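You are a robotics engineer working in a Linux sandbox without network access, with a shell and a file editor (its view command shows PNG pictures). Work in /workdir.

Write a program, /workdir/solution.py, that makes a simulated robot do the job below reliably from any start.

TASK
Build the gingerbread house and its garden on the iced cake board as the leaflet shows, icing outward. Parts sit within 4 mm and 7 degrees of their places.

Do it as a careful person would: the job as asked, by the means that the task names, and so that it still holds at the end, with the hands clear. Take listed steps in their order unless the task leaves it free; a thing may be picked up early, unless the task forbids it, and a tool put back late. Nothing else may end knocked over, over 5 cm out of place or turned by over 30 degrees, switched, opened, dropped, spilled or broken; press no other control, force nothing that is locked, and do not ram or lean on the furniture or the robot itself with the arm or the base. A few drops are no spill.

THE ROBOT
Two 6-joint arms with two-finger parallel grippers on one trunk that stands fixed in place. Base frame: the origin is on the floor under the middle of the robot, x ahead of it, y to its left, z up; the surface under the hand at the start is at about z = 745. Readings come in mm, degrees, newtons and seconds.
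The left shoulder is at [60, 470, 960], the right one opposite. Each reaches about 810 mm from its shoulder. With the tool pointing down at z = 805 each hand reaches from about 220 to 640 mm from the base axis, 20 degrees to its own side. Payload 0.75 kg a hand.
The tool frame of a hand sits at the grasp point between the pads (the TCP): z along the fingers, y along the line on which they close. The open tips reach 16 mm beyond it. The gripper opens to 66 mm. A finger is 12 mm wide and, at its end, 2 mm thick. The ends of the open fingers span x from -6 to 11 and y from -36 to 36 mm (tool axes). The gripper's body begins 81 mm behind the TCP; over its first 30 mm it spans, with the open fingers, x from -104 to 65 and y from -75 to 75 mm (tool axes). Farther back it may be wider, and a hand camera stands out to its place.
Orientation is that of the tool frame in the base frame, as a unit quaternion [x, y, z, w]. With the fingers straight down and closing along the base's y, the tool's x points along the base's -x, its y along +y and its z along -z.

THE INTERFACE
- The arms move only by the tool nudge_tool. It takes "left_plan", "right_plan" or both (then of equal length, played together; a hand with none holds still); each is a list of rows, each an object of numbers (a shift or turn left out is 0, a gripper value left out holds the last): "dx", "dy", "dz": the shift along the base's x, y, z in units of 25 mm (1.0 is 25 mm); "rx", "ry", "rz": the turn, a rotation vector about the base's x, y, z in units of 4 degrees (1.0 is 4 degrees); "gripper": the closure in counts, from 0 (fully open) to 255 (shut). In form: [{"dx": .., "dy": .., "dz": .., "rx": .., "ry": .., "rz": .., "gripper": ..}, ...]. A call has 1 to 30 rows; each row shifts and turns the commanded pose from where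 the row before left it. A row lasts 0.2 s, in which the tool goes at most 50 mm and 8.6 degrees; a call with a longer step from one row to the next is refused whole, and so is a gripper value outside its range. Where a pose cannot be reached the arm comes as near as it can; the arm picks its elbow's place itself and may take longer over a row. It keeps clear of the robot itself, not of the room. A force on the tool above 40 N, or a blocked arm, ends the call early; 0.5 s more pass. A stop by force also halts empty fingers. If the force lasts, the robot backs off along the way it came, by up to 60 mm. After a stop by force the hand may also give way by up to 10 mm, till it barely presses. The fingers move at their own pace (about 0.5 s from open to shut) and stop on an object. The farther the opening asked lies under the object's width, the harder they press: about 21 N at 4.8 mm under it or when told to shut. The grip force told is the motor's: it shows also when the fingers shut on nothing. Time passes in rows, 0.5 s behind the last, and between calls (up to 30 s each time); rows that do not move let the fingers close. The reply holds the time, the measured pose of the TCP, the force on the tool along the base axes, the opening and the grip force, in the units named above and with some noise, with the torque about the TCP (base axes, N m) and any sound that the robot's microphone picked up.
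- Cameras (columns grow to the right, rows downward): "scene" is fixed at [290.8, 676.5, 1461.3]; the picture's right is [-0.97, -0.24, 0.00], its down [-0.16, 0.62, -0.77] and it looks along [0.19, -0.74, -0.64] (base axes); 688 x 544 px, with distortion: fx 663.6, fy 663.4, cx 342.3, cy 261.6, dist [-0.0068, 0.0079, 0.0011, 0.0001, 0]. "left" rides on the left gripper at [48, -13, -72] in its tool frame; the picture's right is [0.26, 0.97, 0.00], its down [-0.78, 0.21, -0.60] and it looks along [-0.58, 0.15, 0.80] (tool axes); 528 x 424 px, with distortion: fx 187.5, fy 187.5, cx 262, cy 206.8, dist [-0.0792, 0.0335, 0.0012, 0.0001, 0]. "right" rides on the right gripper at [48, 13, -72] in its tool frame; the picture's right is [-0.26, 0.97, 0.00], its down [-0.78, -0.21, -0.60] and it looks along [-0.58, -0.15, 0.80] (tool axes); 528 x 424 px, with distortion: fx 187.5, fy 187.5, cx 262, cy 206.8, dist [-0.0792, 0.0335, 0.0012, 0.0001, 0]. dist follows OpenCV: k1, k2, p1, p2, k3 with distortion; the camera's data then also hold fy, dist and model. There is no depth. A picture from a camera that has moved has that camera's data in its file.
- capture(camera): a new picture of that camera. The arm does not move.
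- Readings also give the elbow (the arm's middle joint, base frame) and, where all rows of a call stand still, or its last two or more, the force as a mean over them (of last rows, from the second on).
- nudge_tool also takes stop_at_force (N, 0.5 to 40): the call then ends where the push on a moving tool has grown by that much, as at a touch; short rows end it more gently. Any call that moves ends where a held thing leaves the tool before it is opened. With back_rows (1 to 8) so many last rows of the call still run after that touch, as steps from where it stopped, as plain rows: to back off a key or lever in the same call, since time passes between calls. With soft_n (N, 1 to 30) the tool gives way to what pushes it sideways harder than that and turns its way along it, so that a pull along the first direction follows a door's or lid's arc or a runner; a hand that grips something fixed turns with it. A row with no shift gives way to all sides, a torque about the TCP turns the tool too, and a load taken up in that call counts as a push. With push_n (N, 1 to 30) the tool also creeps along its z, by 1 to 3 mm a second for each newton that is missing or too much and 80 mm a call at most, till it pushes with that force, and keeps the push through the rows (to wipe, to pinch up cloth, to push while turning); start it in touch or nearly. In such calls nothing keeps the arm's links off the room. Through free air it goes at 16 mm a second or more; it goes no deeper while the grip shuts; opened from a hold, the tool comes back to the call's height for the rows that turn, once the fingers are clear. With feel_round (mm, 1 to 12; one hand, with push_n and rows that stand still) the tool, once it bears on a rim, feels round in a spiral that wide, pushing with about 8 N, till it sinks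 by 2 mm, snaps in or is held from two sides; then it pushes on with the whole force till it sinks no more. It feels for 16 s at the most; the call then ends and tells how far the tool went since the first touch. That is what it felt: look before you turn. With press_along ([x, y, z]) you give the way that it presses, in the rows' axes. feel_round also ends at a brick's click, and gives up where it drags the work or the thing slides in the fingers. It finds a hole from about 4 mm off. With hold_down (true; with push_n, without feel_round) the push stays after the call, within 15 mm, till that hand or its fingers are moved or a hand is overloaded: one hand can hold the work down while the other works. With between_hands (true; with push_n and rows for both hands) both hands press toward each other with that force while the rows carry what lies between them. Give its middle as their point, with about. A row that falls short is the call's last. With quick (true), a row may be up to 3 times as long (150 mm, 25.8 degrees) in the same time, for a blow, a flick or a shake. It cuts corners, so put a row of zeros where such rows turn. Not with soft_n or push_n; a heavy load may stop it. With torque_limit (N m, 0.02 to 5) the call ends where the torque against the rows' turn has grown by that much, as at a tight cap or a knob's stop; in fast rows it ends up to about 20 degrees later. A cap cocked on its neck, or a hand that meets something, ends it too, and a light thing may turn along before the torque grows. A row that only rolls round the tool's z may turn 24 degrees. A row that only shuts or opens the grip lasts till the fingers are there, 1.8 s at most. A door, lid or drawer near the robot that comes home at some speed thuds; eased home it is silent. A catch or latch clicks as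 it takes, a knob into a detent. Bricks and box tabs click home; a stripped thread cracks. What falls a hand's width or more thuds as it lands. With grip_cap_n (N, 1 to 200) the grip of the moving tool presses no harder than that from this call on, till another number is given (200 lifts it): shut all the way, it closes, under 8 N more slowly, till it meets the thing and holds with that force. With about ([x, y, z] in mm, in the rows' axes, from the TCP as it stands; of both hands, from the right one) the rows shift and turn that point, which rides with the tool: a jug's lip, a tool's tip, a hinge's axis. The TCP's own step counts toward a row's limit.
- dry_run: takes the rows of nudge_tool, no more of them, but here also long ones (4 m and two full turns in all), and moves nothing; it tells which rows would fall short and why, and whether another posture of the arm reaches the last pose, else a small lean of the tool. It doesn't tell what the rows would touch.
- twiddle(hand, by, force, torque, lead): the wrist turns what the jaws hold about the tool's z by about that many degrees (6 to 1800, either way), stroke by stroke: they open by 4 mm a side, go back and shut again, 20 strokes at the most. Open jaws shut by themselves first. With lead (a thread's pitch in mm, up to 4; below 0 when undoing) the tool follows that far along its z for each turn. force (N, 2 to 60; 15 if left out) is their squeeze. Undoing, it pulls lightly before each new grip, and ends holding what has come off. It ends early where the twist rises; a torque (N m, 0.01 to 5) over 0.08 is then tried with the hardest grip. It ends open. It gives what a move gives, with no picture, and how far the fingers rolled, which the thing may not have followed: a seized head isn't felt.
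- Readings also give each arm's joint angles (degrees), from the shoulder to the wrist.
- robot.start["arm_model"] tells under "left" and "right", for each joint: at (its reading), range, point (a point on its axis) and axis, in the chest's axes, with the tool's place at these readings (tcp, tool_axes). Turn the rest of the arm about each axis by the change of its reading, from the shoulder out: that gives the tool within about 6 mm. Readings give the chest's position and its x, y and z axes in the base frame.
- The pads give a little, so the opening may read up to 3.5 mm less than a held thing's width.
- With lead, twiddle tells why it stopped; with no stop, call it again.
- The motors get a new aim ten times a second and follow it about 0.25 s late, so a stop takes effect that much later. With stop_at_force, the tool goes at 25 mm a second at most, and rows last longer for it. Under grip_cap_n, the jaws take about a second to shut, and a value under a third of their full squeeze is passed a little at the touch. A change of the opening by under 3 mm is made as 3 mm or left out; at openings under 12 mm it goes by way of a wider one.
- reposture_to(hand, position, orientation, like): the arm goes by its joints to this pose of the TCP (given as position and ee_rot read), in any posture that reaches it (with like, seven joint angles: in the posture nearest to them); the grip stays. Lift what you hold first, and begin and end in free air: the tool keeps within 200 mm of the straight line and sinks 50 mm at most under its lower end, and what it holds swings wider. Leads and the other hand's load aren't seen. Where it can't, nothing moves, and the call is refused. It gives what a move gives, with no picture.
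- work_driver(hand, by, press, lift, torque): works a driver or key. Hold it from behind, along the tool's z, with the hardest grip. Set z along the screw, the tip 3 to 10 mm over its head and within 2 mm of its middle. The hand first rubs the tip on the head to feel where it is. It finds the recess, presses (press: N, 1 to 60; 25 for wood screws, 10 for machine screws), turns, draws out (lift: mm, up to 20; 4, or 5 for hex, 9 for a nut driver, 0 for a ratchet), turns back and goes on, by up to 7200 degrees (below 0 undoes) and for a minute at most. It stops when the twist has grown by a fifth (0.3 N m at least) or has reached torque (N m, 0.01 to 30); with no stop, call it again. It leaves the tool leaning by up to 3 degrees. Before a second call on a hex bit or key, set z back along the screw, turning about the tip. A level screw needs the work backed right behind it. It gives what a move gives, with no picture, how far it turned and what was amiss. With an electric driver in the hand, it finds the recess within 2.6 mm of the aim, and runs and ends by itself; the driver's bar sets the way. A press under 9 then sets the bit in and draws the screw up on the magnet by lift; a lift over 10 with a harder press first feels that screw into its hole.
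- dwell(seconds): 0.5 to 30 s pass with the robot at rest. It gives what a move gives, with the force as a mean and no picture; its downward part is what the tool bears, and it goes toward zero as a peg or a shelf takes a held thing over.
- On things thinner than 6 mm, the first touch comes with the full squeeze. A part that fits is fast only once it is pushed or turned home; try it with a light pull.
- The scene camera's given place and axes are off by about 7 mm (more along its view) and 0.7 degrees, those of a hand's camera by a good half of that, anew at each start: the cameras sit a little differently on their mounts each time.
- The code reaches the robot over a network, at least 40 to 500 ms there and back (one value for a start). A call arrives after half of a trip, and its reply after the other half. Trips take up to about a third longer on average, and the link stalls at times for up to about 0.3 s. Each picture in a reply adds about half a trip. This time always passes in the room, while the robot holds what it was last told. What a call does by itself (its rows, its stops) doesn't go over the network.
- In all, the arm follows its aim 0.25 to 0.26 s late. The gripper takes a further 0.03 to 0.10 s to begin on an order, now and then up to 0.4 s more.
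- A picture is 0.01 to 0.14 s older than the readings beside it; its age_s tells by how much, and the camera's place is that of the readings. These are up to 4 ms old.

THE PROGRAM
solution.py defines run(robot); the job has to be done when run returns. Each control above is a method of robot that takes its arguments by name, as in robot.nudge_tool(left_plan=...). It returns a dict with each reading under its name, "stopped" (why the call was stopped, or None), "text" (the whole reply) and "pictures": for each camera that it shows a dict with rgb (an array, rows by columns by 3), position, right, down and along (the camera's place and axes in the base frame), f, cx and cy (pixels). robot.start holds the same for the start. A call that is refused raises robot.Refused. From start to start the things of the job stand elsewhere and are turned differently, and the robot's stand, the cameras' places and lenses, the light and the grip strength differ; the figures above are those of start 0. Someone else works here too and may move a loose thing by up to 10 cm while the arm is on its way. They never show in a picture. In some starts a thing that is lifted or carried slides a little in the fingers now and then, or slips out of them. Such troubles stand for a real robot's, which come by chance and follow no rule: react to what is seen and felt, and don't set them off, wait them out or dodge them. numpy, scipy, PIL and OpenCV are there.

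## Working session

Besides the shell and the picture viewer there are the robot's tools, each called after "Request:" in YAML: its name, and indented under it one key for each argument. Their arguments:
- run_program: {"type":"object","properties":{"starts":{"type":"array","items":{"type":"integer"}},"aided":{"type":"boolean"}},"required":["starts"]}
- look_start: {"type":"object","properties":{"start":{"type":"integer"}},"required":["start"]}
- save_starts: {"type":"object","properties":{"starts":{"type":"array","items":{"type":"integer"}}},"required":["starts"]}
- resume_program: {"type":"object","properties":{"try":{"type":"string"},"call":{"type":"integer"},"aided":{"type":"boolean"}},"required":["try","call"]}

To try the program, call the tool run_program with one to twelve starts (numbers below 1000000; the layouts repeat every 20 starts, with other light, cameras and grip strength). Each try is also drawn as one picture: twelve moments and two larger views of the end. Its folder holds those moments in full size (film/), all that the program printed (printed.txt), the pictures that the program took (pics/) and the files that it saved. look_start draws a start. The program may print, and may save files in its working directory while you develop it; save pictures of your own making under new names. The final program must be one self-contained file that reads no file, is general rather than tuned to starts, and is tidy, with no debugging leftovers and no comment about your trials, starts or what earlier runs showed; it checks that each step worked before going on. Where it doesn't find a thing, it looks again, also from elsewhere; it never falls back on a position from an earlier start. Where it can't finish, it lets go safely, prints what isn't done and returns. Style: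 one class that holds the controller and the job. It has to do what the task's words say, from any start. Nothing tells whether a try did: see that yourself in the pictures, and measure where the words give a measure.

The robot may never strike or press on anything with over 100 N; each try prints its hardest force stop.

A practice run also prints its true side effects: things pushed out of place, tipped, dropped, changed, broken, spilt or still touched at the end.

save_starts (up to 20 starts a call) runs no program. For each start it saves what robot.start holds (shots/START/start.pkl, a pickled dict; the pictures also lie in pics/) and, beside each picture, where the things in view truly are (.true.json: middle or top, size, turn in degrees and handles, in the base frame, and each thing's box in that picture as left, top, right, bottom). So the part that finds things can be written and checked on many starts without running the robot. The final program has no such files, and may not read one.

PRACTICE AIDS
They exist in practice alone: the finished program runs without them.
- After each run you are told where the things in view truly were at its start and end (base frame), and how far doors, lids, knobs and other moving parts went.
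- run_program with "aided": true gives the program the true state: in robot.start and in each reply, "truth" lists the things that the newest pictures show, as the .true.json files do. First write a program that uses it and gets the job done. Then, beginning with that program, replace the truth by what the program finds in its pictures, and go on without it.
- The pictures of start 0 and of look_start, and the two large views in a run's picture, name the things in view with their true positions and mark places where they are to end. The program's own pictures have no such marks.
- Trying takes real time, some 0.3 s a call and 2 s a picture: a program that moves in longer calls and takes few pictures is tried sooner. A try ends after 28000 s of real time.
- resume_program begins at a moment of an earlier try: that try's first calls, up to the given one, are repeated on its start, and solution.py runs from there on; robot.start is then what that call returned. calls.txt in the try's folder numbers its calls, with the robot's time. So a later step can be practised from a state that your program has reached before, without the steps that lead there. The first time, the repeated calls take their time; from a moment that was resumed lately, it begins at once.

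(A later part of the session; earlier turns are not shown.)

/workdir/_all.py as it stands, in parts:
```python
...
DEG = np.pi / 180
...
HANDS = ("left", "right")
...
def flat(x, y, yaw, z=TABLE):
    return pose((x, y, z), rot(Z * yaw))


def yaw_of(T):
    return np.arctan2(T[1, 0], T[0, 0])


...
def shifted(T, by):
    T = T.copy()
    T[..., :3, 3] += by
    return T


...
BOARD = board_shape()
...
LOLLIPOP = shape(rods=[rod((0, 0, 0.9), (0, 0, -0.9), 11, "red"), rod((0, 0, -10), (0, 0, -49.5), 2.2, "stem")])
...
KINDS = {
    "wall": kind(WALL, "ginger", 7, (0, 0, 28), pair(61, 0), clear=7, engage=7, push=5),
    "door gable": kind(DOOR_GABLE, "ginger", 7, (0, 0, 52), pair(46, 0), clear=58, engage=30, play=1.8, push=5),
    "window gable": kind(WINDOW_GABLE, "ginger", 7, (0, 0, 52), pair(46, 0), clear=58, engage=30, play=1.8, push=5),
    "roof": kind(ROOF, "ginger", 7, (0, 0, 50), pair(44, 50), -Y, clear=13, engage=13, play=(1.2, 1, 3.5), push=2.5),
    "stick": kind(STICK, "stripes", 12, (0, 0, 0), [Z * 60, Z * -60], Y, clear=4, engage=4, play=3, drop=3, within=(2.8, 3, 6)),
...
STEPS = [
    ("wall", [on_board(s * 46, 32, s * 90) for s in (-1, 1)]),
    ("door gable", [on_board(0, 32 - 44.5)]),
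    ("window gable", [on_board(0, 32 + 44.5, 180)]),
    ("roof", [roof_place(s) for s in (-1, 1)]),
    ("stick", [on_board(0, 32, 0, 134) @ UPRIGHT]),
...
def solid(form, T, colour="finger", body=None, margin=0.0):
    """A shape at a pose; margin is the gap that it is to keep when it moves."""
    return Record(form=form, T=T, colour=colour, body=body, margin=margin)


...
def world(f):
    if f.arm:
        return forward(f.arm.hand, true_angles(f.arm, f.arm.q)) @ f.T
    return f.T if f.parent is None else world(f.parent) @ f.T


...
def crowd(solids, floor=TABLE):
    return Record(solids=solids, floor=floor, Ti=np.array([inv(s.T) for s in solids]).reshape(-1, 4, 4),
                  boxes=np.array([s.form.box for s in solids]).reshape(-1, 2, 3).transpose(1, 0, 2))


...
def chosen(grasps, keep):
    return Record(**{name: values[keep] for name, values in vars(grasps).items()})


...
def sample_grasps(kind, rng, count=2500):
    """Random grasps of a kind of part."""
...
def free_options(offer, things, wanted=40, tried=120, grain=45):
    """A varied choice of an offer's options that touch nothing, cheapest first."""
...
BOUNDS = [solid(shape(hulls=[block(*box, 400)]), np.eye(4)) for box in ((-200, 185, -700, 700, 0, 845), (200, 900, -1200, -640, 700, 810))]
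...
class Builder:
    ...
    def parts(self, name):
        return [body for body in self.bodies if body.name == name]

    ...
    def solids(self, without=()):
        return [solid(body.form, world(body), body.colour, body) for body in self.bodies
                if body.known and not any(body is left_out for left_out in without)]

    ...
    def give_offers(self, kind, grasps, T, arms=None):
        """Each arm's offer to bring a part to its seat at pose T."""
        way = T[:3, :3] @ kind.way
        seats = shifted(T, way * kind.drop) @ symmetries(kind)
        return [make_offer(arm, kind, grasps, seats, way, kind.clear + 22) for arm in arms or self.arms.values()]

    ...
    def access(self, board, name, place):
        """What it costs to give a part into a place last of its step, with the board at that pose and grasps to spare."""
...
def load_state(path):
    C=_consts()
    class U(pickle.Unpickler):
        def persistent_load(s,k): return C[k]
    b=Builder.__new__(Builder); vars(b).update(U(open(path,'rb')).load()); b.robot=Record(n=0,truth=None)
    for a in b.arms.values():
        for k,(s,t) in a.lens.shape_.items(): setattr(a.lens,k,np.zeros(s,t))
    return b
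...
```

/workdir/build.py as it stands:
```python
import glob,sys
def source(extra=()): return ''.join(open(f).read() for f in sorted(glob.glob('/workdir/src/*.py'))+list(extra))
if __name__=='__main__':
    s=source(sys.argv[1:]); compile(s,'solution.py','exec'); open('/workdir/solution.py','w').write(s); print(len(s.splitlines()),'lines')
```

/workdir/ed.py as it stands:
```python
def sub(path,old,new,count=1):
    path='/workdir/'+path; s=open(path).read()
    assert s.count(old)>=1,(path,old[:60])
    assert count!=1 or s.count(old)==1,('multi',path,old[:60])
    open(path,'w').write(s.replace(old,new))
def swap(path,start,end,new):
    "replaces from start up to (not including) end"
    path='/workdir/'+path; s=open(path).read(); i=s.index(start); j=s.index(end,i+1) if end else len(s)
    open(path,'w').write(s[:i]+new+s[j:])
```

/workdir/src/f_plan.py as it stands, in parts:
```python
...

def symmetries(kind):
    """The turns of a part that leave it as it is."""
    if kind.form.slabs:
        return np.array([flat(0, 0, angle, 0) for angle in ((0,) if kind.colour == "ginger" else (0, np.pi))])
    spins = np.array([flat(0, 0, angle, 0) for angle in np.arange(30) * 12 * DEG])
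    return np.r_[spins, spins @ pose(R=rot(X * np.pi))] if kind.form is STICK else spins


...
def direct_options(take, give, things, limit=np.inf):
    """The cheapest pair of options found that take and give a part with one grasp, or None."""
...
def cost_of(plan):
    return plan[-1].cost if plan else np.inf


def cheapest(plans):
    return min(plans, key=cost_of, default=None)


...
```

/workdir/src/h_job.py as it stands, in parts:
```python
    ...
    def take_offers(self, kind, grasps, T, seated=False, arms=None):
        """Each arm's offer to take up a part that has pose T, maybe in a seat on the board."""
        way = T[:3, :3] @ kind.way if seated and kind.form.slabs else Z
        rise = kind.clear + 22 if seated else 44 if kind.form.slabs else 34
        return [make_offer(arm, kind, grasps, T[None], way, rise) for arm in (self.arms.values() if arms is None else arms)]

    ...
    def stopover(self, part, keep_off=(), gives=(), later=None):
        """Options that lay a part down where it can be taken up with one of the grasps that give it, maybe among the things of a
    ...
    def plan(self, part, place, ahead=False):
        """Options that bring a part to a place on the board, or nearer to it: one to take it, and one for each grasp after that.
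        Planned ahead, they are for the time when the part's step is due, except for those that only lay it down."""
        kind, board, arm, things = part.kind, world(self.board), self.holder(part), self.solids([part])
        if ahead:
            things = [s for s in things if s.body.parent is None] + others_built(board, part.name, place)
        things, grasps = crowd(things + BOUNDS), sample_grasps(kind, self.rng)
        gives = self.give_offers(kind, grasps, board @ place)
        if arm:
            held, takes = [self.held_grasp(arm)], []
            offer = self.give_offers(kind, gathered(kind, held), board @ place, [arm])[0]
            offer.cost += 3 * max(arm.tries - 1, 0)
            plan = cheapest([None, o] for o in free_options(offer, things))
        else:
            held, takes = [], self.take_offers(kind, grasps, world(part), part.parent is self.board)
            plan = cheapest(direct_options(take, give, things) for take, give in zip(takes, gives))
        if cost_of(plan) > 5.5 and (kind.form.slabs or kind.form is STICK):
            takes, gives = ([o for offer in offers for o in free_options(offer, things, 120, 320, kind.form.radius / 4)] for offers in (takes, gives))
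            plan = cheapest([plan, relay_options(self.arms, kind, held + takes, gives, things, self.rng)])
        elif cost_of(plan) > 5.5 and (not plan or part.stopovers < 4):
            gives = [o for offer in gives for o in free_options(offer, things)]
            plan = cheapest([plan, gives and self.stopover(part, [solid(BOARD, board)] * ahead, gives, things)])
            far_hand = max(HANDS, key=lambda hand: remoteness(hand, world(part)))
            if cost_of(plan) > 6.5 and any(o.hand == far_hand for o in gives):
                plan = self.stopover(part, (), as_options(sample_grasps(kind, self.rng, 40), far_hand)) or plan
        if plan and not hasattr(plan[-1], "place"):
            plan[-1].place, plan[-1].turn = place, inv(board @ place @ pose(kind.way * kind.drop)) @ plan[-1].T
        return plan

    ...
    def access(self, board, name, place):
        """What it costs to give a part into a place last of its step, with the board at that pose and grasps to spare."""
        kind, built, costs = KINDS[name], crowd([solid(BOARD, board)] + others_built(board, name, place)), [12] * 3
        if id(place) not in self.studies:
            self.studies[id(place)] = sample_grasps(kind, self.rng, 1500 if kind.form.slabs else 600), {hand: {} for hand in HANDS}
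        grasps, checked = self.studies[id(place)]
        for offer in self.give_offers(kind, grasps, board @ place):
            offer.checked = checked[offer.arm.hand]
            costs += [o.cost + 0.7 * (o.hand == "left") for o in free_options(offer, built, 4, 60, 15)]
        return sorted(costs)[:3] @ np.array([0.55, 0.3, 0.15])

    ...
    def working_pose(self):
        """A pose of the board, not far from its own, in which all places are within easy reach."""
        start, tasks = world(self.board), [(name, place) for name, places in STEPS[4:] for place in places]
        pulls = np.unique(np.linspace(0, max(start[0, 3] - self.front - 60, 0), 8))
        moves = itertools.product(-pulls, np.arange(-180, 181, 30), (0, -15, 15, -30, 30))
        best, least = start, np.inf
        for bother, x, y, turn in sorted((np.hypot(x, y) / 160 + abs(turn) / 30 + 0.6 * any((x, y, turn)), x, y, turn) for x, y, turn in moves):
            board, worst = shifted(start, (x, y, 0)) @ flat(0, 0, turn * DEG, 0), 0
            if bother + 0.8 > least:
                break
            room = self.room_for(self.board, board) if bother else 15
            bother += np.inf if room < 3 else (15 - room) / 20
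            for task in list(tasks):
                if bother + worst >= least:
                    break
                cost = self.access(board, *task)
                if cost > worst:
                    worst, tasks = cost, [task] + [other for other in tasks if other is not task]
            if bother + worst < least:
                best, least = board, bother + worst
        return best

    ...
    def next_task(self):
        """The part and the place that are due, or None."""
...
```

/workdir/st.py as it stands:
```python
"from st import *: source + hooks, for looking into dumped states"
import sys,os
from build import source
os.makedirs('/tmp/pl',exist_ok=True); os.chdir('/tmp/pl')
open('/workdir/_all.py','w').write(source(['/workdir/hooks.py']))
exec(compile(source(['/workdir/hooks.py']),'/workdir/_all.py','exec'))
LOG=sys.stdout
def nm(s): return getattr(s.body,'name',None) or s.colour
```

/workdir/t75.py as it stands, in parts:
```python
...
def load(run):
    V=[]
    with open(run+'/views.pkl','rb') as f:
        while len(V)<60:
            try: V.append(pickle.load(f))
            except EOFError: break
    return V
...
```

```bash
cd /workdir && grep -n -E "plan|stopover|Setback|put|pick|set_down|working" /tmp/fake8/log.txt | cut -c1-200 | tail -60
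```

```text
957:1325.5 (plan took 6.4s cpu)
958:1325.5 PLAN r@[ 0. -0. -0.] tilt 10 depth 16 r@[ 0. -0. -0.] tilt 9 depth 16 cost 4.9 stopover at [350.6 -65.8 769.5]
959:1325.5 #1156 pick lollipop right
975:1367.1 #1178 set_down lollipop right
984:1393.1 #1193 plan lollipop [-40. -48.  41.]
985:1393.1 (plan took 6.7s cpu)
986:1393.1 PLAN r@[ 0. -0. -0.] tilt 18 depth 16 r@[ 0. -0. -0.] tilt 19 depth 16 cost 5.6 stopover at [ 599.7 -417.9  756. ]
987:1393.1 #1193 pick lollipop right
997:1406.9 #1208 set_down lollipop right
1006:1421.7 #1221 plan lollipop [-40. -48.  41.]
1007:1421.7 (plan took 9.3s cpu)
1008:1421.7 #1221 plan lollipop [-40. -48.  41.]
1009:1421.7 (plan took 7.9s cpu)
1011:1421.7 PRINT Setback: no grasp brings the lollipop to its place.
1012:1421.7 #1221 plan lollipop [-40. -48.  41.]
1013:1421.7 (plan took 6.4s cpu)
1014:1421.7 PLAN r@[ 0. -0. -0.] tilt 3 depth 16 r@[ 0. -0. -0.] tilt 3 depth 16 cost 4.4 stopover at [ 358.5 -404.8  756. ]
1015:1421.7 #1221 pick lollipop right
1025:1443.0 #1237 set_down lollipop right
1034:1458.0 #1250 plan lollipop [-40. -48.  41.]
1035:1458.0 (plan took 7.1s cpu)
1036:1458.0 PLAN r@[ 0. -0. -0.] tilt 12 depth 16 r@[ 0. -0. -0.] tilt 12 depth 16 cost 4.2 stopover at [349.4 -74.5 769.5]
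1037:1458.0 #1250 pick lollipop right
1047:1477.5 #1266 set_down lollipop right
1056:1497.0 #1280 plan lollipop [-40. -48.  41.]
1057:1497.0 (plan took 11.1s cpu)
1058:1497.0 #1280 plan lollipop [-40. -48.  41.]
1059:1497.0 (plan took 4.9s cpu)
1060:1497.0 PLAN r@[ 0. -0. -0.] tilt 9 depth 16 r@[ 0. -0. -0.] tilt 10 depth 16 cost 5.1 stopover at [ 351.6 -410.1  756. ]
1061:1497.0 #1280 pick lollipop right
1071:1516.5 #1296 set_down lollipop right
1080:1536.4 #1310 plan lollipop [-40. -48.  41.]
1081:1536.4 (plan took 4.2s cpu)
1082:1536.4 PLAN r@[ 0. -0. -0.] tilt 6 depth 16 r@[ 0. -0. -0.] tilt 7 depth 16 cost 4.1 stopover at [349.9 -70.8 769.5]
1083:1536.4 #1310 pick lollipop right
1093:1556.3 #1326 set_down lollipop right
1102:1571.5 #1339 plan lollipop [-40. -48.  41.]
1103:1571.5 (plan took 6.5s cpu)
1104:1571.5 #1339 plan lollipop [-40. -48.  41.]
1105:1571.5 (plan took 4.8s cpu)
1106:1571.5 PLAN r@[ 0. -0.  0.] tilt 25 depth 16 r@[ 0. -0.  0.] tilt 24 depth 16 cost 4.8 stopover at [ 356.9 -404.7  756. ]
1107:1571.5 #1339 pick lollipop right
1117:1592.4 #1355 set_down lollipop right
1126:1607.0 #1368 plan lollipop [-40. -48.  41.]
1127:1607.0 (plan took 7.7s cpu)
1128:1607.0 PLAN r@[ 0. -0. -0.] tilt 6 depth 16 r@[ 0. -0. -0.] tilt 5 depth 16 cost 2.3 stopover at [350.4 -87.  769.5]
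1129:1607.0 #1368 pick lollipop right
1139:1621.6 #1383 set_down lollipop right
1148:1641.5 #1397 plan lollipop [-40. -48.  41.]
1149:1641.5 (plan took 6.5s cpu)
1150:1641.5 #1397 plan lollipop [-40. -48.  41.]
1151:1641.5 (plan took 7.6s cpu)
1152:1641.5 PLAN r@[ 0. -0. -0.] tilt 5 depth 16 r@[ 0. -0. -0.] tilt 8 depth 16 cost 5.1 stopover at [342.4 -74.8 769.5]
1153:1641.5 #1397 pick lollipop right
1163:1662.2 #1413 set_down lollipop right
1172:1686.0 #1428 plan lollipop [-40. -48.  41.]
1173:1686.0 (plan took 8.7s cpu)
1174:1686.0 PLAN l@[ 0. -0. -0.] tilt 22 depth 16 l@[ 0. -0. -0.] tilt 22 depth 16 cost 4.1 stopover at [502.4 175.5 769.5]
1175:1686.0 #1428 pick lollipop left
1190:1720.2 #1448 set_down lollipop left
```

```bash
cd /workdir && grep -n -E "PLAN|working|slide|fetch|PRINT" /tmp/fake8/log.txt | cut -c1-170 | head -40; cat > /tmp/d1.py <<'E'
import sys; sys.path.insert(0,'/workdir')
from st import *
import time
np.set_printoptions(precision=1,suppress=True,linewidth=200)
b=load_state('/tmp/fake8/st1066.pkl')
print('board',world(b.board)[:3,3],yaw_of(world(b.board))/DEG, 'front',b.front)
for x in b.bodies: print(x.name, world(x)[:3,3], x.place is not None, getattr(x,'stopovers',None))
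kind=KINDS['lollipop']
for place in dict(STEPS)['lollipop']:
  part=b.parts('lollipop')[0]
  print('place',place[:3,3], (world(b.board)@place)[:3,3], 'access',b.access(world(b.board),'lollipop',place))
  things=crowd(b.solids(b.parts('lollipop'))+BOUNDS)
  grasps=sample_grasps(kind,b.rng)
  for offer in b.give_offers(kind,grasps,world(b.board)@place):
    opts=free_options(offer,things)
    print(offer.arm.hand,len(opts),np.isfinite(offer.cost).sum())
    for o in opts[:14]:
        tool=o.T@o.G
        print('   cost %.1f'%o.cost,'z',np.round(tool[:3,2],2),'y',np.round(tool[:3,1],2),'G z',np.round(o.G[:3,2],2),'y',np.round(o.G[:3,1],2))
E
OMP_NUM_THREADS=1 python /tmp/d1.py
```

```text
10:  21.8  #8 working_pose
11:  21.8  (working_pose took 42.4s cpu)
12:  21.8  #8 fetch board [403.  55. 758.]
13:  21.8   PLAN r@[-0. -0. -0.] tilt 4 depth 16 r@[-0. -0. -0.] tilt 4 depth 16 cost 1.2 stopover at [ 379.1 -233.1  756. ]
33:  57.4   #38 slide board [403.  55. 758.]
49: 103.3  (fetch took 3.3s cpu)
50: 103.3  #75 working_pose
51: 103.3  (working_pose took 4.2s cpu)
52: 103.3  #75 fetch board [403.2  53.  758. ]
55: 103.3  PLAN r@[ 0. -0. -0.] tilt 10 depth 16 r@[ 0. -0. -0.] tilt 15 depth 16 cost 2.3 stopover at [341.8  34.1 769.5]
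79: 140.1  PLAN l@[ 0. -0. -0.] tilt 7 depth 16 l@[ 0. -0. -0.] tilt 7 depth 16 cost 6.0 stopover at [346.6 303.4 756. ]
107: 196.5  PLAN l@[ 0. -0. -0.] tilt 3 depth 16 l@[ 0. -0. -0.] tilt 3 depth 16 cost 4.0 stopover at [346.6 307.9 756. ]
129: 232.4  PLAN r@[ 0. -0. -0.] tilt 42 depth 16 r@[ 0. -0. -0.] tilt 38 depth 16 cost 3.4 stopover at [389.9  55.6 769.5]
154: 278.1  PLAN l@[ 0. -0. -0.] tilt 17 depth 16 l@[ 0. -0. -0.] tilt 17 depth 16 cost 3.9 stopover at [556.9 162.9 756. ]
178: 314.9  PLAN l@[ 0. -0. -0.] tilt 9 depth 16 l@[ 0. -0. -0.] tilt 12 depth 16 cost 3.5 stopover at [583.3 185.5 756. ]
201: 338.1  PLAN r@[-0. -0. 12.] tilt 0 depth 16 r@[-0. -0. 12.] tilt 0 depth 16 cost 2.0 stopover at [ 350.8 -152.6  745. ]
224: 368.3  PLAN r@[-0. -0. 12.] tilt 26 depth 16 r@[-0. -0. 12.] tilt 26 depth 16 cost 1.2 stopover at [350.5 -27.7 758.5]
246: 399.9  PLAN l@[ 0.  0. 12.] tilt 0 depth 16 l@[ 0.  0. 12.] tilt 0 depth 16 cost 1.0 stopover at [345.7 246.7 745. ]
271: 454.6 PLAN l@[ 0.  0. 38.] tilt 3 depth 26 l@[ 0.  0. 38.] tilt 3 depth 26 cost 0.7 
311: 506.2 PLAN l@[-1.  0. 34.] tilt 22 depth 36 l@[-1.  0. 34.] tilt 22 depth 36 cost 1.0 
353: 560.8 PLAN l@[ 8.  0. 56.] tilt 18 depth 55 l@[ 8.  0. 56.] tilt 18 depth 55 cost 1.5 
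411: 631.9 PLAN l@[ 2.  0. 67.] tilt 14 depth 55 l@[ 2.  0. 67.] tilt 14 depth 55 cost 1.5 
469: 701.8 PLAN l@[-5.  0. 51.] tilt 0 depth 55 l@[-5.  0. 51.] tilt 45 depth 55 cost 1.8 
513: 758.8 #625 fetch panel rack [492.5 314.6 745. ]
514: 758.8  PLAN l@[ 0. -0. -0.] tilt 3 depth 16 l@[ 0. -0. -0.] tilt 9 depth 16 cost 3.1 stopover at [555.6 138.1 756. ]
535: 797.4  #655 slide panel rack [492.5 314.6 745. ]
549: 820.9 PLAN l@[ 0.  0. 55.] tilt 28 depth 55 r@[57.  0. 43.] tilt 53 depth 43 cost 6.9 
614: 915.5 PLAN r@[ 0.  1. -3.] tilt 6 depth 14 r@[ 0.  1. -3.] tilt 15 depth 14 cost 0.9 
653: 957.1 PLAN r@[ 9.  0. 24.] tilt 42 depth 29 l@[-11.   0.  46.] tilt 45 depth 15 cost 4.3 
712:1025.8 PLAN r@[-0.  0. 29.] tilt 2 depth 48 r@[-0.  0. 29.] tilt 2 depth 48 cost 1.0 
752:1075.3 PLAN r@[-1.  0. 54.] tilt 68 depth 20 l@[-21.   0.  10.] tilt 19 depth 31 cost 5.0 
828:1151.3 PLAN r@[12.  0. 31.] tilt 15 depth 43 r@[12.  0. 31.] tilt 15 depth 43 cost 2.6 
887:1219.5 PLAN l@[ 0. -0. -0.] tilt 27 depth 16 l@[ 0. -0. -0.] tilt 28 depth 16 cost 4.4 stopover at [566.3 115.8 756. ]
910:1250.5 PLAN l@[ 0. -0. -0.] tilt 10 depth 16 l@[ 0. -0. -0.] tilt 11 depth 16 cost 6.3 stopover at [562.  135.3 756. ]
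932:1283.6 PLAN l@[ 0. -0. -0.] tilt 7 depth 16 l@[ 0. -0. -0.] tilt 18 depth 16 cost 8.2 stopover at [354.7 -79.8 769.5]
958:1325.5 PLAN r@[ 0. -0. -0.] tilt 10 depth 16 r@[ 0. -0. -0.] tilt 9 depth 16 cost 4.9 stopover at [350.6 -65.8 769.5]
986:1393.1 PLAN r@[ 0. -0. -0.] tilt 18 depth 16 r@[ 0. -0. -0.] tilt 19 depth 16 cost 5.6 stopover at [ 599.7 -417.9  756. ]
1011:1421.7 PRINT Setback: no grasp brings the lollipop to its place.
1014:1421.7 PLAN r@[ 0. -0. -0.] tilt 3 depth 16 r@[ 0. -0. -0.] tilt 3 depth 16 cost 4.4 stopover at [ 358.5 -404.8  756. ]
1036:1458.0 PLAN r@[ 0. -0. -0.] tilt 12 depth 16 r@[ 0. -0. -0.] tilt 12 depth 16 cost 4.2 stopover at [349.4 -74.5 769.5]
board [412.1  53.  758. ] 90.88521308489024 front 321.1971691044414
board [412.1  53.  758. ] False 0
leaflet [734.  -38.3 745. ] False 0
panel rack [492.4 314.7 745. ] False 0
wall [379.3  98.5 758. ] True 0
wall [380.8   6.5 758. ] True 0
door gable [424.6  53.2 758. ] True 0
window gable [335.6  51.8 758. ] True 0
roof [381.2 -21.4 817.1] True 0
roof [378.9 126.4 817.1] True 0
tree rack [ 507.9 -203.9  745. ] False 0
green tree [430.3 168.3 758. ] True 0
green tree [433.8 -61.7 758. ] True 0
white tree [430.3 168.4 759.3] True 0
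white tree [433.6 -61.6 758. ] True 0
candy board [ 446.9 -323.9  745. ] False 0
stick [380.1  52.5 892. ] True 0
lollipop [555.4 137.9 755. ] False 0
lollipop [583.1 185.2 755. ] False 3
red gumdrop [ 431. -431.  745.] False 0
yellow gumdrop [ 350.8 -152.6  744. ] False 1
green gumdrop [345.7 246.7 744. ] False 2
place [-40. -48.  41.] [460.7  13.8 799. ] access 12.000000000000002
left 2 14010
   cost 1.1 z [-0.4 -0.6 -0.8] y [ 0.1 -0.8  0.6] G z [-0.1 -0.7 -0.8] y [ 0.5 -0.7  0.6]
   cost 1.7 z [-0.4 -0.7 -0.6] y [ 0.3 -0.8  0.6] G z [ 0.7 -0.3 -0.6] y [0.7 0.4 0.6]
right 4 11681
   cost 1.4 z [-0.2  0.6 -0.8] y [-0.1 -0.8 -0.6] G z [-0.5  0.4 -0.8] y [ 0.3 -0.8 -0.6]
   cost 1.6 z [-0.2  0.7 -0.7] y [-0.3  0.7  0.7] G z [ 0.7 -0.2 -0.7] y [ 0.7 -0.2  0.7]
   cost 1.7 z [-0.3  0.6 -0.7] y [-0.1 -0.8 -0.6] G z [-0.6  0.4 -0.7] y [ 0.3 -0.7 -0.6]
   cost 2.1 z [-0.1  0.7 -0.7] y [-0.1  0.7  0.7] G z [ 0.7 -0.2 -0.7] y [ 0.7 -0.2  0.7]
place [ 40. -48.  41.] [459.4  93.8 799. ] access 1.125489801404389
left 9 20085
   cost 0.5 z [-0.2 -0.1 -1. ] y [ 0.  -1.   0.1] G z [ 0.3  0.  -1. ] y [0.3 0.9 0.1]
   cost 0.5 z [-0.5 -0.4 -0.8] y [ 0.3 -0.9  0.3] G z [-0.6  0.3 -0.8] y [-0.7 -0.7  0.3]
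   cost 1.1 z [-0.5 -0.7 -0.6] y [ 0.6 -0.8  0.3] G z [ 0.8  0.1 -0.6] y [0.1 0.9 0.3]
   cost 1.2 z [-0.5 -0.7 -0.5] y [ 0.6 -0.7  0.3] G z [ 0.4 -0.7 -0.5] y [0.9 0.3 0.3]
   cost 1.3 z [-0.3 -0.2 -0.9] y [ 0.3 -1.   0.1] G z [-0.3  0.2 -0.9] y [-0.8 -0.6  0.1]
   cost 1.5 z [-0.4 -0.5 -0.8] y [ 0.5  0.6 -0.6] G z [-0.5 -0.4 -0.8] y [ 0.6  0.5 -0.6]
   cost 1.5 z [-0.2 -0.2 -1. ] y [ 0.1 -1.   0.2] G z [ 0.2 -0.1 -1. ] y [0.9 0.3 0.2]
   cost 1.6 z [-0.3 -0.4 -0.8] y [ 0.4  0.8 -0.5] G z [ 0.4  0.4 -0.8] y [-0.5 -0.7 -0.5]
   cost 1.6 z [-0.5 -0.6 -0.6] y [ 0.6 -0.8  0.2] G z [-0.6 -0.6 -0.6] y [ 0.5 -0.8  0.2]
right 0 5259
```

```bash
cd /workdir && cat > /tmp/d2.py <<'E'
import sys; sys.path.insert(0,'/workdir')
from st import *
import time
np.set_printoptions(precision=1,suppress=True,linewidth=200)
b=load_state('/tmp/fake8/st0000.pkl')
start=world(b.board)
print('board',start[:3,3],yaw_of(start)/DEG, 'front',b.front)
for x in b.bodies:
    if not x.kind: print(x.name, world(x)[:3,3], yaw_of(world(x))/DEG)
kind=KINDS['lollipop']
b=load_state('/tmp/fake8/st1066.pkl')
b.studies={}
places=dict(STEPS)['lollipop']
for place in places:
    g=sample_grasps(kind,b.rng,1500); g=chosen(g,np.abs(g.G[:,2,1])<0.4)
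    b.studies[id(place)]=g,{hand: {} for hand in HANDS}
s=world(b.board)
for yaw in (-30,-15,0,15,30):
  for y in (-25,0,25,55,85):
    row=[]
    for x in (380,390,400,410,420):
        board=flat(x,y,yaw_of(s)+yaw*DEG,s[2,3])
        row.append(max(b.access(board,'lollipop',p) for p in places))
    print(yaw,y,np.array(row),flush=True)
E
time OMP_NUM_THREADS=1 timeout 300 python /tmp/d2.py
```

```text
board [534.  25. 758.] 90.97393443660117 front 321.1971691044414
board [534.  25. 758.] 90.97393443660117
leaflet [734.  -38.3 745. ] -83.737244795189
panel rack [532.3 310.4 745. ] -96.02399308231965
tree rack [ 507.9 -203.9  745. ] -92.97967378041557
candy board [ 446.9 -323.9  745. ] -89.02606556339883
-30 -25 [0.4 0.5 0.9 0.6 0.5]
-30 0 [0.8 0.6 0.4 0.4 0.5]
-30 25 [0.4 0.5 0.5 0.6 0.9]
-30 55 [0.5 0.8 1.2 1.7 4.3]
-30 85 [ 3.3  2.8  7.2  7.9 12. ]
-15 -25 [0.4 1.1 0.8 1.1 3.2]
-15 0 [1.2 1.3 1.4 6.5 6.6]
-15 25 [ 1.4  2.4  4.3  7.8 12. ]
-15 55 [ 1.3  2.8  4.5  7.3 12. ]
-15 85 [6.3 2.8 5.9 2.2 6.5]
0 -25 [2.2 3.2 7.2 4.1 6.9]
0 0 [1.4 1.6 2.2 6.  6. ]
0 25 [ 1.5  1.   3.9 12.   7. ]
0 55 [1.4 2.3 2.4 4.1 6.9]
0 85 [1.5 1.5 2.1 2.3 2.2]
15 -25 [1.5 3.9 4.1 3.6 7. ]
15 0 [1.2 1.7 2.  7.  2.8]
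15 25 [1.5 1.2 1.3 1.7 2.1]
15 55 [1.2 1.1 1.7 1.3 1.3]
15 85 [0.8 0.9 1.3 1.3 1.3]
30 -25 [1.1 1.2 1.1 1.2 1.8]
30 0 [1.1 1.  1.1 1.1 1.1]
30 25 [0.8 0.9 1.1 1.  1.4]
30 55 [0.9 0.8 0.9 1.  1.1]
30 85 [0.8 1.1 0.9 0.8 1. ]
real	1m4.639s
user	1m2.509s
sys	0m2.099s
```

```bash
cd /workdir && cp -r src old/src_023b && cat > /tmp/e1.py <<'E'
import sys; sys.path.insert(0,'/workdir')
from ed import *
sub('/workdir/src/f_plan.py','''def symmetries(kind):''','''def grasps_like(kind, options, rng):
    """Many grasps of a round part that hold its axis about as some options do."""
    grasps = sample_grasps(kind, rng, 30000)
    likeness = np.max(grasps.G[:, 2, :3] @ np.array([o.G[2, :3] for o in options]).T, 1)
    return chosen(grasps, np.flatnonzero(likeness > np.cos(4 * DEG))[:1500])


def symmetries(kind):''')
sub('/workdir/src/h_job.py','''            gives = [o for offer in gives for o in free_options(offer, things)]
            plan = cheapest([plan, gives and self.stopover(part, [solid(BOARD, board)] * ahead, gives, things)])
''','''            gives = [o for offer in gives for o in free_options(offer, things, 40, 240)]
            if gives and not arm:
                grasps = grasps_like(kind, gives, self.rng)
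                ends = zip(self.take_offers(kind, grasps, world(part)), self.give_offers(kind, grasps, board @ place))
                plan = cheapest([plan] + [direct_options(take, give, things) for take, give in ends])
            if gives and cost_of(plan) > 5.5:
                plan = cheapest([plan, self.stopover(part, [solid(BOARD, board)] * ahead, gives, things)])
''')
sub('/workdir/src/h_job.py','''            self.studies[id(place)] = sample_grasps(kind, self.rng, 1500 if kind.form.slabs else 600), {hand: {} for hand in HANDS}
''','''            grasps = sample_grasps(kind, self.rng, 1500 if kind.form.slabs or kind.form is LOLLIPOP else 600)
            self.studies[id(place)] = chosen(grasps, np.abs(grasps.G[:, 2, 1]) < 0.42), {hand: {} for hand in HANDS}
''')
sub('/workdir/src/h_job.py','''                cost = self.access(board, *task)
''','''                cost = self.access(shifted(board, X * 8 * bool(bother)), *task)
''')
E
python /tmp/e1.py && cat > /tmp/d3.py <<'E'
import sys; sys.path.insert(0,'/workdir')
from st import *
import time
np.set_printoptions(precision=1,suppress=True,linewidth=200)
for n in sys.argv[1:]:
    b=load_state(f'/tmp/fake8/st{n}.pkl')
    part,place=b.next_task()
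    print(n,world(part)[:3,3],part.stopovers)
    b.plan(part,place)
E
(OMP_NUM_THREADS=1 python /tmp/d3.py 1066 1096 1125 1156 1193 > /tmp/o1 &  OMP_NUM_THREADS=1 python /tmp/d3.py 1250 1310 1368 1397 1428 > /tmp/o2; wait); cut -c1-150 /tmp/o1 /tmp/o2 | grep -v '#'; ls -d /tmp/fake*/st0000.pkl; ls runs 2>/dev/null | tail -3; ls
```

```text
/tmp/fake0/st0000.pkl
/tmp/fake1/st0000.pkl
/tmp/fake10/st0000.pkl
/tmp/fake11/st0000.pkl
/tmp/fake16/st0000.pkl
/tmp/fake17/st0000.pkl
/tmp/fake2/st0000.pkl
/tmp/fake3/st0000.pkl
/tmp/fake4/st0000.pkl
/tmp/fake5/st0000.pkl
/tmp/fake7/st0000.pkl
/tmp/fake8/st0000.pkl
/tmp/fake9/st0000.pkl
023_start112
023_start113
023_start93
F.pkl
_all.py
at.py
boot.py
build.py
cases.py
col.pkl
col.py
colp.py
cs
dev.py
drill.py
e1.py
e2.py
e3.py
e4.py
e5.py
e6.py
e7.py
e8.py
e9.py
ed.py
ev.py
ex_head.py
exp.py
fa.py
fake.py
fall.sh
fl.py
fo.py
fo2.py
fr.py
fr2.py
fr3.py
fr4.py
fr5.py
fr6.py
fv.py
hooks.py
kin.py
kn.py
lf.pkl
lg.sh
lib.py
mont.py
o1.txt
o2.txt
old
pics
pl.py
poses.pkl
re1.py
runs
shapefit.py
shots
sl.py
solution.py
src
st.py
start0
su.py
t1.py
t10.py
t11.py
t12.py
t13.py
t14.py
t15.py
t16.py
t17.py
t18.py
t19.py
t2.py
t20.py
t21.py
t22.py
t23.py
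t24.py
t25.py
t26.py
t27.py
t28.py
t29.py
t3.py
t30.py
t31.py
t32.py
t33.py
t34.py
t35.py
t36.py
t37.py
t4.py
t40.py
t41.py
t42.py
t43.py
t44.py
t45.py
t46.py
t47.py
t48.py
t49.py
t5.py
t50.py
t51.py
t52.py
t53.py
t54.py
t55.py
t6.py
t60.py
t61.py
t62.py
t63.py
t7.py
t70.py
t71.py
t72.py
t73.py
t74.py
t75.py
t76.py
t77.py
t78.py
t8.py
t9.py
top.py
v
vw.pyTraceback (most recent call last):
  File "/tmp/e1.py", line 3, in <module>
    sub('/workdir/src/f_plan.py','''def symmetries(kind):''','''def grasps_like(kind, options, rng):
    ~~~^^^^^^^^^^^^^^^^^^^^^^^^^^^^^^^^^^^^^^^^^^^^^^^^^^^^^^^^^^^^^^^^^^^^^^^^^^^^^^^^^^^^^^^^^^^^^
        """Many grasps of a round part that hold its axis about as some options do."""
        ^^^^^^^^^^^^^^^^^^^^^^^^^^^^^^^^^^^^^^^^^^^^^^^^^^^^^^^^^^^^^^^^^^^^^^^^^^^^^^
    ...<4 lines>...
    
    
    def symmetries(kind):''')
    ^^^^^^^^^^^^^^^^^^^^^^^^^
  File "/workdir/ed.py", line 2, in sub
    path='/workdir/'+path; s=open(path).read()
                             ~~~~^^^^^^
FileNotFoundError: [Errno 2] No such file or directory: '/workdir//workdir/src/f_plan.py'
python3.13: can't open file '/tmp/d3.py': [Errno 2] No such file or directory
python3.13: can't open file '/tmp/d3.py': [Errno 2] No such file or directory
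```

```bash
cd /workdir && sed -i "s#'/workdir/src#'src#" /tmp/e1.py && python /tmp/e1.py && cat > /tmp/d3.py <<'E'
import sys; sys.path.insert(0,'/workdir')
from st import *
import time
np.set_printoptions(precision=1,suppress=True,linewidth=200)
for n in sys.argv[1:]:
    b=load_state(f'/tmp/fake8/st{n}.pkl')
    part,place=b.next_task()
    print(n,world(part)[:3,3],part.stopovers)
    b.plan(part,place)
E
(OMP_NUM_THREADS=1 python /tmp/d3.py 1066 1096 1125 1156 1193 > /tmp/o1 &  OMP_NUM_THREADS=1 python /tmp/d3.py 1250 1310 1368 1397 1428 > /tmp/o2; wait); cut -c1-150 /tmp/o1 /tmp/o2 | grep -v '#'; ls runs | tail -30 | tr '\n' ' '; ls runs/023_start112 | head
```

```text
1066 [555.4 137.9 755. ] 0
   0.0 (plan took 9.6s cpu)
1096 [566.3 115.9 755. ] 1
   0.0 (plan took 10.5s cpu)
1125 [561.8 135.  755. ] 2
   0.0 (plan took 8.4s cpu)
1156 [354.5 -79.8 768.5] 3
   0.0 (plan took 10.3s cpu)
1193 [350.8 -66.  768.5] 4
   0.0 (plan took 7.6s cpu)
1250 [ 358.6 -405.2  755. ] 6
   0.0 (plan took 10.2s cpu)
1310 [ 351.5 -409.9  755. ] 8
   0.0 (plan took 9.7s cpu)
1368 [ 356.7 -404.8  754.9] 10
   0.0 (plan took 7.4s cpu)
1397 [350.5 -87.2 768.5] 11
   0.0 (plan took 6.1s cpu)
1428 [342.5 -75.  768.5] 12
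   0.0 (plan took 6.8s cpu)
021_start86 021_start87 021_start88 021_start89 021_start90 021_start91 022_start100 022_start101 022_start102 022_start105 022_start92 022_start93 022_start94 022_start95 022_start96 022_start97 022_start98 022_start99 023_start100 023_start103 023_start104 023_start106 023_start107 023_start108 023_start109 023_start110 023_start111 023_start112 023_start113 023_start93 aims.pkl
calls.txt
film
film.png
log.txt
pics
printed.txt
sb0.pkl
sb1.pkl
si0158.pkl
```

```bash
cd /workdir && sed -i 's/^    b.plan(part,place)/    p=b.plan(part,place); print("  ->", p and (p[-1].hand, round(p[-1].cost,1), "DIRECT" if p[-1].place is not None else p[-1].T[:3,3]))/' /tmp/d3.py
(OMP_NUM_THREADS=1 python /tmp/d3.py 1066 1096 1125 1156 1193 > /tmp/o1 &  OMP_NUM_THREADS=1 python /tmp/d3.py 1250 1310 1368 1397 1428 > /tmp/o2; wait); cut -c1-150 /tmp/o1 /tmp/o2 | grep -v -E '#|took'; ls runs/023_start112 | grep st0 | head -3; grep -n "working_pose\|fetch board" runs/02[123]_start{88,108,92,112,94,95,99,104}/log.txt 2>/dev/null | grep fetch
```

```text
1066 [555.4 137.9 755. ] 0
  -> ('left', np.float64(4.6), array([361.3, 159. , 769.5]))
1096 [566.3 115.9 755. ] 1
  -> ('left', np.float64(4.5), array([351.5, 193.2, 769.5]))
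1125 [561.8 135.  755. ] 2
  -> ('left', np.float64(3.7), array([356.3, 187.8, 769.5]))
1156 [354.5 -79.8 768.5] 3
  -> None
1193 [350.8 -66.  768.5] 4
  -> ('right', np.float64(4.3), array([381. , -87.7, 769.5]))
1250 [ 358.6 -405.2  755. ] 6
  -> ('right', np.float64(4.8), array([342.8, -84.2, 769.5]))
1310 [ 351.5 -409.9  755. ] 8
  -> ('right', np.float64(4.4), array([ 364.3, -403.4,  756. ]))
1368 [ 356.7 -404.8  754.9] 10
  -> ('right', np.float64(2.2), array([346.6, -86.3, 769.5]))
1397 [350.5 -87.2 768.5] 11
  -> ('right', np.float64(3.6), array([344.2, -73.6, 769.5]))
1428 [342.5 -75.  768.5] 12
  -> ('right', np.float64(4.4), array([372.1, -71.2, 769.5]))
st0000.pkl
st0186.pkl
st0271.pkl
runs/021_start88/log.txt:29:  71.4  #22 fetch board [384.8  53.8 759.2]
runs/021_start88/log.txt:87: 235.3  #127 fetch board [385.8  55.9 759.3]
runs/023_start108/log.txt:31:  78.2  #22 fetch board [407.2  26.4 758.1]
runs/023_start108/log.txt:75: 210.6  #100 fetch board [414.9  28.1 757.9]
runs/022_start92/log.txt:34:  83.4  #23 fetch board [359.5 -53.1 758.9]
runs/022_start92/log.txt:49: 146.4  #57 fetch board [362.6 -53.4 758.8]
runs/023_start112/log.txt:33:  95.5  #28 fetch board [355.1 -52.7 758.9]
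runs/023_start112/log.txt:48: 171.6  #63 fetch board [356.6 -53.7 758.9]
runs/022_start94/log.txt:27:  58.0  #16 fetch board [395.  -45.6 759.3]
runs/022_start94/log.txt:102: 272.8  #157 fetch board [395.2 -45.3 759. ]
runs/022_start95/log.txt:26:  62.0  #15 fetch board [413.2 -93.8 759.3]
runs/022_start95/log.txt:63: 222.8  #89 fetch board [415.3 -94.4 759.3]
runs/022_start99/log.txt:48: 136.2  #35 fetch board [402.8  30.8 758.6]
runs/022_start99/log.txt:69: 209.6  #69 fetch board [408.7  32.6 758.6]
runs/023_start104/log.txt:23:  50.0  #15 fetch board [377.5  42.2 758.7]
runs/023_start104/log.txt:41: 138.5  #48 fetch board [378.8  41.9 758.8]
```

```bash
cd /workdir && cp old/src_023b/f_plan.py src/f_plan.py && cat > /tmp/e2.py <<'E'
import sys; sys.path.insert(0,'/workdir')
from ed import *
sub('src/h_job.py','''            gives = [o for offer in gives for o in free_options(offer, things, 40, 240)]
            if gives and not arm:
                grasps = grasps_like(kind, gives, self.rng)
                ends = zip(self.take_offers(kind, grasps, world(part)), self.give_offers(kind, grasps, board @ place))
                plan = cheapest([plan] + [direct_options(take, give, things) for take, give in ends])
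            if gives and cost_of(plan) > 5.5:
                plan = cheapest([plan, self.stopover(part, [solid(BOARD, board)] * ahead, gives, things)])
''','''            gives = [o for offer in gives for o in free_options(offer, things)]
            plan = cheapest([plan, gives and self.stopover(part, [solid(BOARD, board)] * ahead, gives, things)])
''')
E
python /tmp/e2.py; diff old/src_023b/h_job.py src/h_job.py; grep -n "st%\|'st\|\"st\|sb" hooks.py | head; cat > /tmp/d4.py <<'E'
import sys; sys.path.insert(0,'/workdir')
from st import *
import time,io
LOG=io.StringIO()
import st; st.LOG=io.StringIO()
np.set_printoptions(precision=1,suppress=True,linewidth=200)
for n in sys.argv[1:]:
    b=load_state(f'/workdir/runs/{n}/st0000.pkl')
    b.studies={}
    t=time.process_time()
    s=world(b.board); g=b.working_pose()
    t=time.process_time()-t
    tasks=[(name, place) for name, places in STEPS[4:] for place in places]
    print(n,int(n.split('start')[1])%20,'from',s[:2,3],round(yaw_of(s)/DEG),'to',g[:2,3],round(yaw_of(g)/DEG),'front',round(b.front),'t',round(t),np.array([b.access(g,*k) for k in tasks]),flush=True)
E
(OMP_NUM_THREADS=1 python /tmp/d4.py 023_start108 023_start104 023_start112 022_start94 022_start95 022_start99 021_start88 023_start100 022_start101 022_start102 > /tmp/o1 2>&1 &  OMP_NUM_THREADS=1 python /tmp/d4.py 023_start103 022_start105 023_start106 023_start107 023_start109 023_start110 023_start111 023_start113 022_start96 022_start97 022_start98 > /tmp/o2 2>&1; wait); cut -c1-190 /tmp/o1 /tmp/o2 | grep -v -E '#|took'
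```

```text
412c412,413
<             self.studies[id(place)] = sample_grasps(kind, self.rng, 1500 if kind.form.slabs else 600), {hand: {} for hand in HANDS}
---
>             grasps = sample_grasps(kind, self.rng, 1500 if kind.form.slabs or kind.form is LOLLIPOP else 600)
>             self.studies[id(place)] = chosen(grasps, np.abs(grasps.G[:, 2, 1]) < 0.42), {hand: {} for hand in HANDS}
439c440
<                 cost = self.access(board, *task)
---
>                 cost = self.access(shifted(board, X * 8 * bool(bother)), *task)
14:            if o.get('stopped'): log('STOPPED',o['stopped'])
16:                if not l.startswith(('time_s','left','right','chest','taken','stops so far')): log('TEXT',l[:300])
79:    if p: log('PLAN',' '.join('held' if o is None else '%s@%s tilt %.0f depth %.0f'%(o.hand[0],apply(o.G,PINCH).round(),np.arccos(-(getattr(o,'T',np.eye(4))@o.G)[2,2])/DEG,o.depth) for o in p),'cost %.1f'%p[-1].cost,'' if p[-1].place is not None else 'stopover at %s'%p[-1].T[:3,3])
84:def _sb(self,*a): _init(self,*a); log('SETBACK',*a)
85:Setback.__init__=_sb
102:    d={k:v for k,v in vars(b).items() if k not in('robot','reply')}; d['studies']={}
121:def _sb2(self,*a):
123:    if THE[0] is not None and NSB[0]<8: dump_state(THE[0],'sb%d.pkl'%NSB[0])
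125:Setback.__init__=_sb2
128:    dump_state(self,'st%04d.pkl'%self.robot.n); return _adv(self)
023_start108 8 from [0. 0.] 0 to [0. 0.] 0 front 300 t 1 [12. 12. 12. 12. 12. 12. 12. 12. 12. 12.]
023_start104 4 from [0. 0.] 0 to [0. 0.] 0 front 300 t 1 [12. 12. 12. 12. 12. 12. 12. 12. 12. 12.]
023_start112 12 from [0. 0.] 0 to [0. 0.] 0 front 300 t 1 [12. 12. 12. 12. 12. 12. 12. 12. 12. 12.]
022_start94 14 from [0. 0.] 0 to [0. 0.] 0 front 300 t 1 [12. 12. 12. 12. 12. 12. 12. 12. 12. 12.]
022_start95 15 from [0. 0.] 0 to [0. 0.] 0 front 300 t 1 [12. 12. 12. 12. 12. 12. 12. 12. 12. 12.]
022_start99 19 from [0. 0.] 0 to [0. 0.] 0 front 300 t 1 [12. 12. 12. 12. 12. 12. 12. 12. 12. 12.]
021_start88 8 from [0. 0.] 0 to [0. 0.] 0 front 300 t 1 [12. 12. 12. 12. 12. 12. 12. 12. 12. 12.]
023_start100 0 from [0. 0.] 0 to [0. 0.] 0 front 300 t 1 [12. 12. 12. 12. 12. 12. 12. 12. 12. 12.]
022_start101 1 from [0. 0.] 0 to [0. 0.] 0 front 300 t 1 [12. 12. 12. 12. 12. 12. 12. 12. 12. 12.]
022_start102 2 from [0. 0.] 0 to [0. 0.] 0 front 300 t 1 [12. 12. 12. 12. 12. 12. 12. 12. 12. 12.]
023_start103 3 from [0. 0.] 0 to [0. 0.] 0 front 300 t 1 [12. 12. 12. 12. 12. 12. 12. 12. 12. 12.]
022_start105 5 from [0. 0.] 0 to [0. 0.] 0 front 300 t 1 [12. 12. 12. 12. 12. 12. 12. 12. 12. 12.]
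023_start106 6 from [0. 0.] 0 to [0. 0.] 0 front 300 t 1 [12. 12. 12. 12. 12. 12. 12. 12. 12. 12.]
023_start107 7 from [0. 0.] 0 to [0. 0.] 0 front 300 t 1 [12. 12. 12. 12. 12. 12. 12. 12. 12. 12.]
023_start109 9 from [0. 0.] 0 to [0. 0.] 0 front 300 t 2 [12. 12. 12. 12. 12. 12. 12. 12. 12. 12.]
023_start110 10 from [0. 0.] 0 to [0. 0.] 0 front 300 t 1 [12. 12. 12. 12. 12. 12. 12. 12. 12. 12.]
023_start111 11 from [0. 0.] 0 to [0. 0.] 0 front 300 t 1 [12. 12. 12. 12. 12. 12. 12. 12. 12. 12.]
023_start113 13 from [0. 0.] 0 to [0. 0.] 0 front 300 t 1 [12. 12. 12. 12. 12. 12. 12. 12. 12. 12.]
022_start96 16 from [0. 0.] 0 to [0. 0.] 0 front 300 t 1 [12. 12. 12. 12. 12. 12. 12. 12. 12. 12.]
022_start97 17 from [0. 0.] 0 to [0. 0.] 0 front 300 t 1 [12. 12. 12. 12. 12. 12. 12. 12. 12. 12.]
022_start98 18 from [0. 0.] 0 to [0. 0.] 0 front 300 t 1 [12. 12. 12. 12. 12. 12. 12. 12. 12. 12.]
```

```bash
cd /workdir && head -30 runs/023_start108/log.txt | cut -c1-220; ls shots | tr '\n' ' '; ls shots/8 shots/8/pics; python -c "
import json,glob
d=json.load(open(glob.glob('shots/8/pics/*scene*.true.json')[0]))
d=d if isinstance(d,list) else d.get('things',d)
print(str(d)[:600])"
```

```text
   0.0 DRILL kind 2
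   0.0 V0 s 
   0.0 #1 retire left
   0.0  #1 travel left 
  15.0 #3 retire right
  15.0  #3 travel right 
  21.8 V1 s board 433/448 0.1; leaflet 205/206 0.8; panel rac 12/12 0.2; door gabl 20/20 0.1; window ga 32/32 0.1; roof 30/34 0.1; roof 58/60 0.1; tree rack 53/55 0.1; green tre 14/18 0.2; green tre 21/22 0.3; white tre 
  21.8 #6 overlook   [left]
  21.8  #6 travel left 
  31.8 V2 l board 459/484 15.3; leaflet 76/76 16.6; panel rac 58/62 7.6; wall 45/49 9.2; wall 57/64 8.0; door gabl 64/68 5.3; window ga 90/100 4.4; tree rack 47/47 26.6; green tre 14/14 27.2; candy boa 13/13 33.3
  31.8 #9 overlook   [right]
  31.8  #9 travel right 
  42.8 V3 r board 347/425 25.8; leaflet 98/98 54.0; panel rac 36/40 38.5; wall 12/14 34.8; wall 20/31 36.2; door gabl 37/40 39.7; window ga 25/28 42.1; roof 13/13 44.6; roof 23/24 47.8
  42.8 V4 s board 154/161 0.2; leaflet 181/181 0.3; panel rac 85/85 0.2; wall 66/70 0.5; wall 69/74 0.4; door gabl 54/58 0.2; window ga 42/43 0.1; roof 32/35 0.2; roof 57/60 0.4; tree rack 20/20 0.4; white tre 22/25 0.5;
  42.8 #13 retire left
  42.8  #13 travel left 
  53.1 #14 retire right
  53.1  #14 travel right 
  62.0 V5 s board 442/462 0.1; leaflet 207/207 0.1; door gabl 16/16 0.1; window ga 22/22 0.1; roof 30/34 0.1; roof 56/60 0.1; tree rack 54/55 0.1; green tre 15/19 0.0; green tre 23/23 0.0; white tre 22/25 0.1; white tre 
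  62.0 #17 overlook  
  62.0  #17 travel right 
  70.2 V6 r board 175/178 9.3; leaflet 84/84 12.7; tree rack 79/108 7.2; green tre 64/69 5.9; green tre 41/47 5.8; white tre 26/33 6.8; white tre 24/33 7.6; candy boa 110/112 6.4; stick 19/27 6.5; lollipop 35/35 9.6
  70.2 V7 s board 435/460 0.1; leaflet 207/208 1.5; door gabl 17/17 0.1; window ga 21/21 0.1; roof 30/33 0.1; roof 56/60 0.1; tree rack 53/55 0.2; green tre 16/18 0.2; green tre 19/22 0.2; white tre 22/26 0.3; white tre 
  70.2 #20 retire left
  70.2 #20 retire right
  70.2  #20 travel right 
  78.2 V8 s board 439/461 0.0; leaflet 207/208 0.4; door gabl 17/17 0.1; window ga 21/21 0.1; roof 29/32 0.1; roof 58/60 0.1; tree rack 55/56 0.1; green tre 15/19 0.1; green tre 21/21 0.1; white tre 22/26 0.1; white tre 
  78.2 #22 prepare
  78.2  #22 working_pose
  78.2  (working_pose took 35.7s cpu)
0 1 10 11 12 13 14 15 16 17 18 19 2 3 4 5 6 7 8 9 shots/8:
pics
start.pkl

shots/8/pics:
000_left.json
000_left.png
000_left.true.json
000_right.json
000_right.png
000_right.true.json
000_scene.json
000_scene.png
000_scene.true.json
[{'name': 'iced cake board', 'centre': [534.0, 25.0, 756.0], 'size': [310.0, 216.0, 22.0], 'yaw': 91.0, 'tilt': 0, 'foot_top_z': [745.0, 767.0], 'box': [313, 213, 456, 332]}, {'name': 'gingerbread wall', 'centre': [403.0, 324.0, 782.0], 'size': [122.0, 7.0, 58.0], 'yaw': -96.0, 'tilt': 0, 'foot_top_z': [753.0, 811.0], 'box': [293, 153, 297, 204]}, {'name': 'door gable', 'centre': [507.0, 314.0, 817.0], 'size': [128.0, 7.0, 128.0], 'yaw': -96.0, 'tilt': 0, 'foot_top_z': [753.0, 881.0], 'box': [338, 138, 345, 203]}, {'name': 'gingerbread roof panel', 'centre': [610.0, 303.0, 803.0], 'size': [128
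```

```bash
cd /workdir && wc -l fake.py; tail -32 fake.py | cut -c1-220
```

```text
53 fake.py
                T=s.T[h]; s.T[h]=pose(T[:3,3]+25*np.array([r['d'+a] for a in 'xyz']),rot(4*DEG*np.array([r['r'+a] for a in 'xyz']))@T[:3,:3]); s.t+=.2
                if 'gripper' in r: s.gap[h]=65.9-.2555*r['gripper'] if r['gripper']<255 else s.gap[h]-PLAY
        s.t+=.7; return s.reply()
    def capture(s,camera):
        p=dict(s.start['pictures'][camera])
        if camera!='scene': T=s.T[camera]@s.M[camera]; p.update(position=T[:3,3],right=T[:3,0],down=T[:3,1],along=T[:3,2])
        return dict(text='taken',pictures={camera:p})
def ex(self,view,bodies):
    view.T=world(view.frame); G=edge_groups([view],bodies,self.scene(),7)
    if G:
        for e in G: e.found,e.merit=e.uv,np.ones(len(e.uv))
        B=self.belief; J=group_sensitivity(B,G); H=block_diag(*[edge_equations(view,e,1.5)[0] for e in G]); PJ=B.P@J.T
        B.P=B.P-PJ@np.linalg.solve(H@J@PJ+np.eye(len(H)),H)@PJ.T; B.P=(B.P+B.P.T)/2
    for b in bodies: b.sighting=(sum(len(e.uv) for e in G if e.body is b),)*2
    return [True]*len(bodies)
_examine=ex
def _follow(self,views,part):
    for v in views: ex(self,v,[part])
    VO.append((1,1)); return True
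def friction_band(arm,q): return np.zeros(6),np.zeros(6)
_inch0=Builder.inch
def inch2(self,arm,T,*a,**k):
    p=arm.held
    if p is not None and getattr(p,'goal',None) is not None and not p.kind.drop:
        S=world(self.board)@p.goal; way=S[:3,:3]@p.kind.way; h=np.mean((apply(T@p.T,p.kind.keys)-apply(S,p.kind.keys))@way)
        if h<0: T=shifted(T,-way*h)
    return _inch0(self,arm,T,*a,**k)
Builder.inch=inch2
exec(open('/workdir/boot.py').read())
_P0=globals().get('PRESET',lambda b:0)
def PRESET(b): boot(b,int(sys.argv[1])); _P0(b)
run(Fake(int(sys.argv[1])))
```

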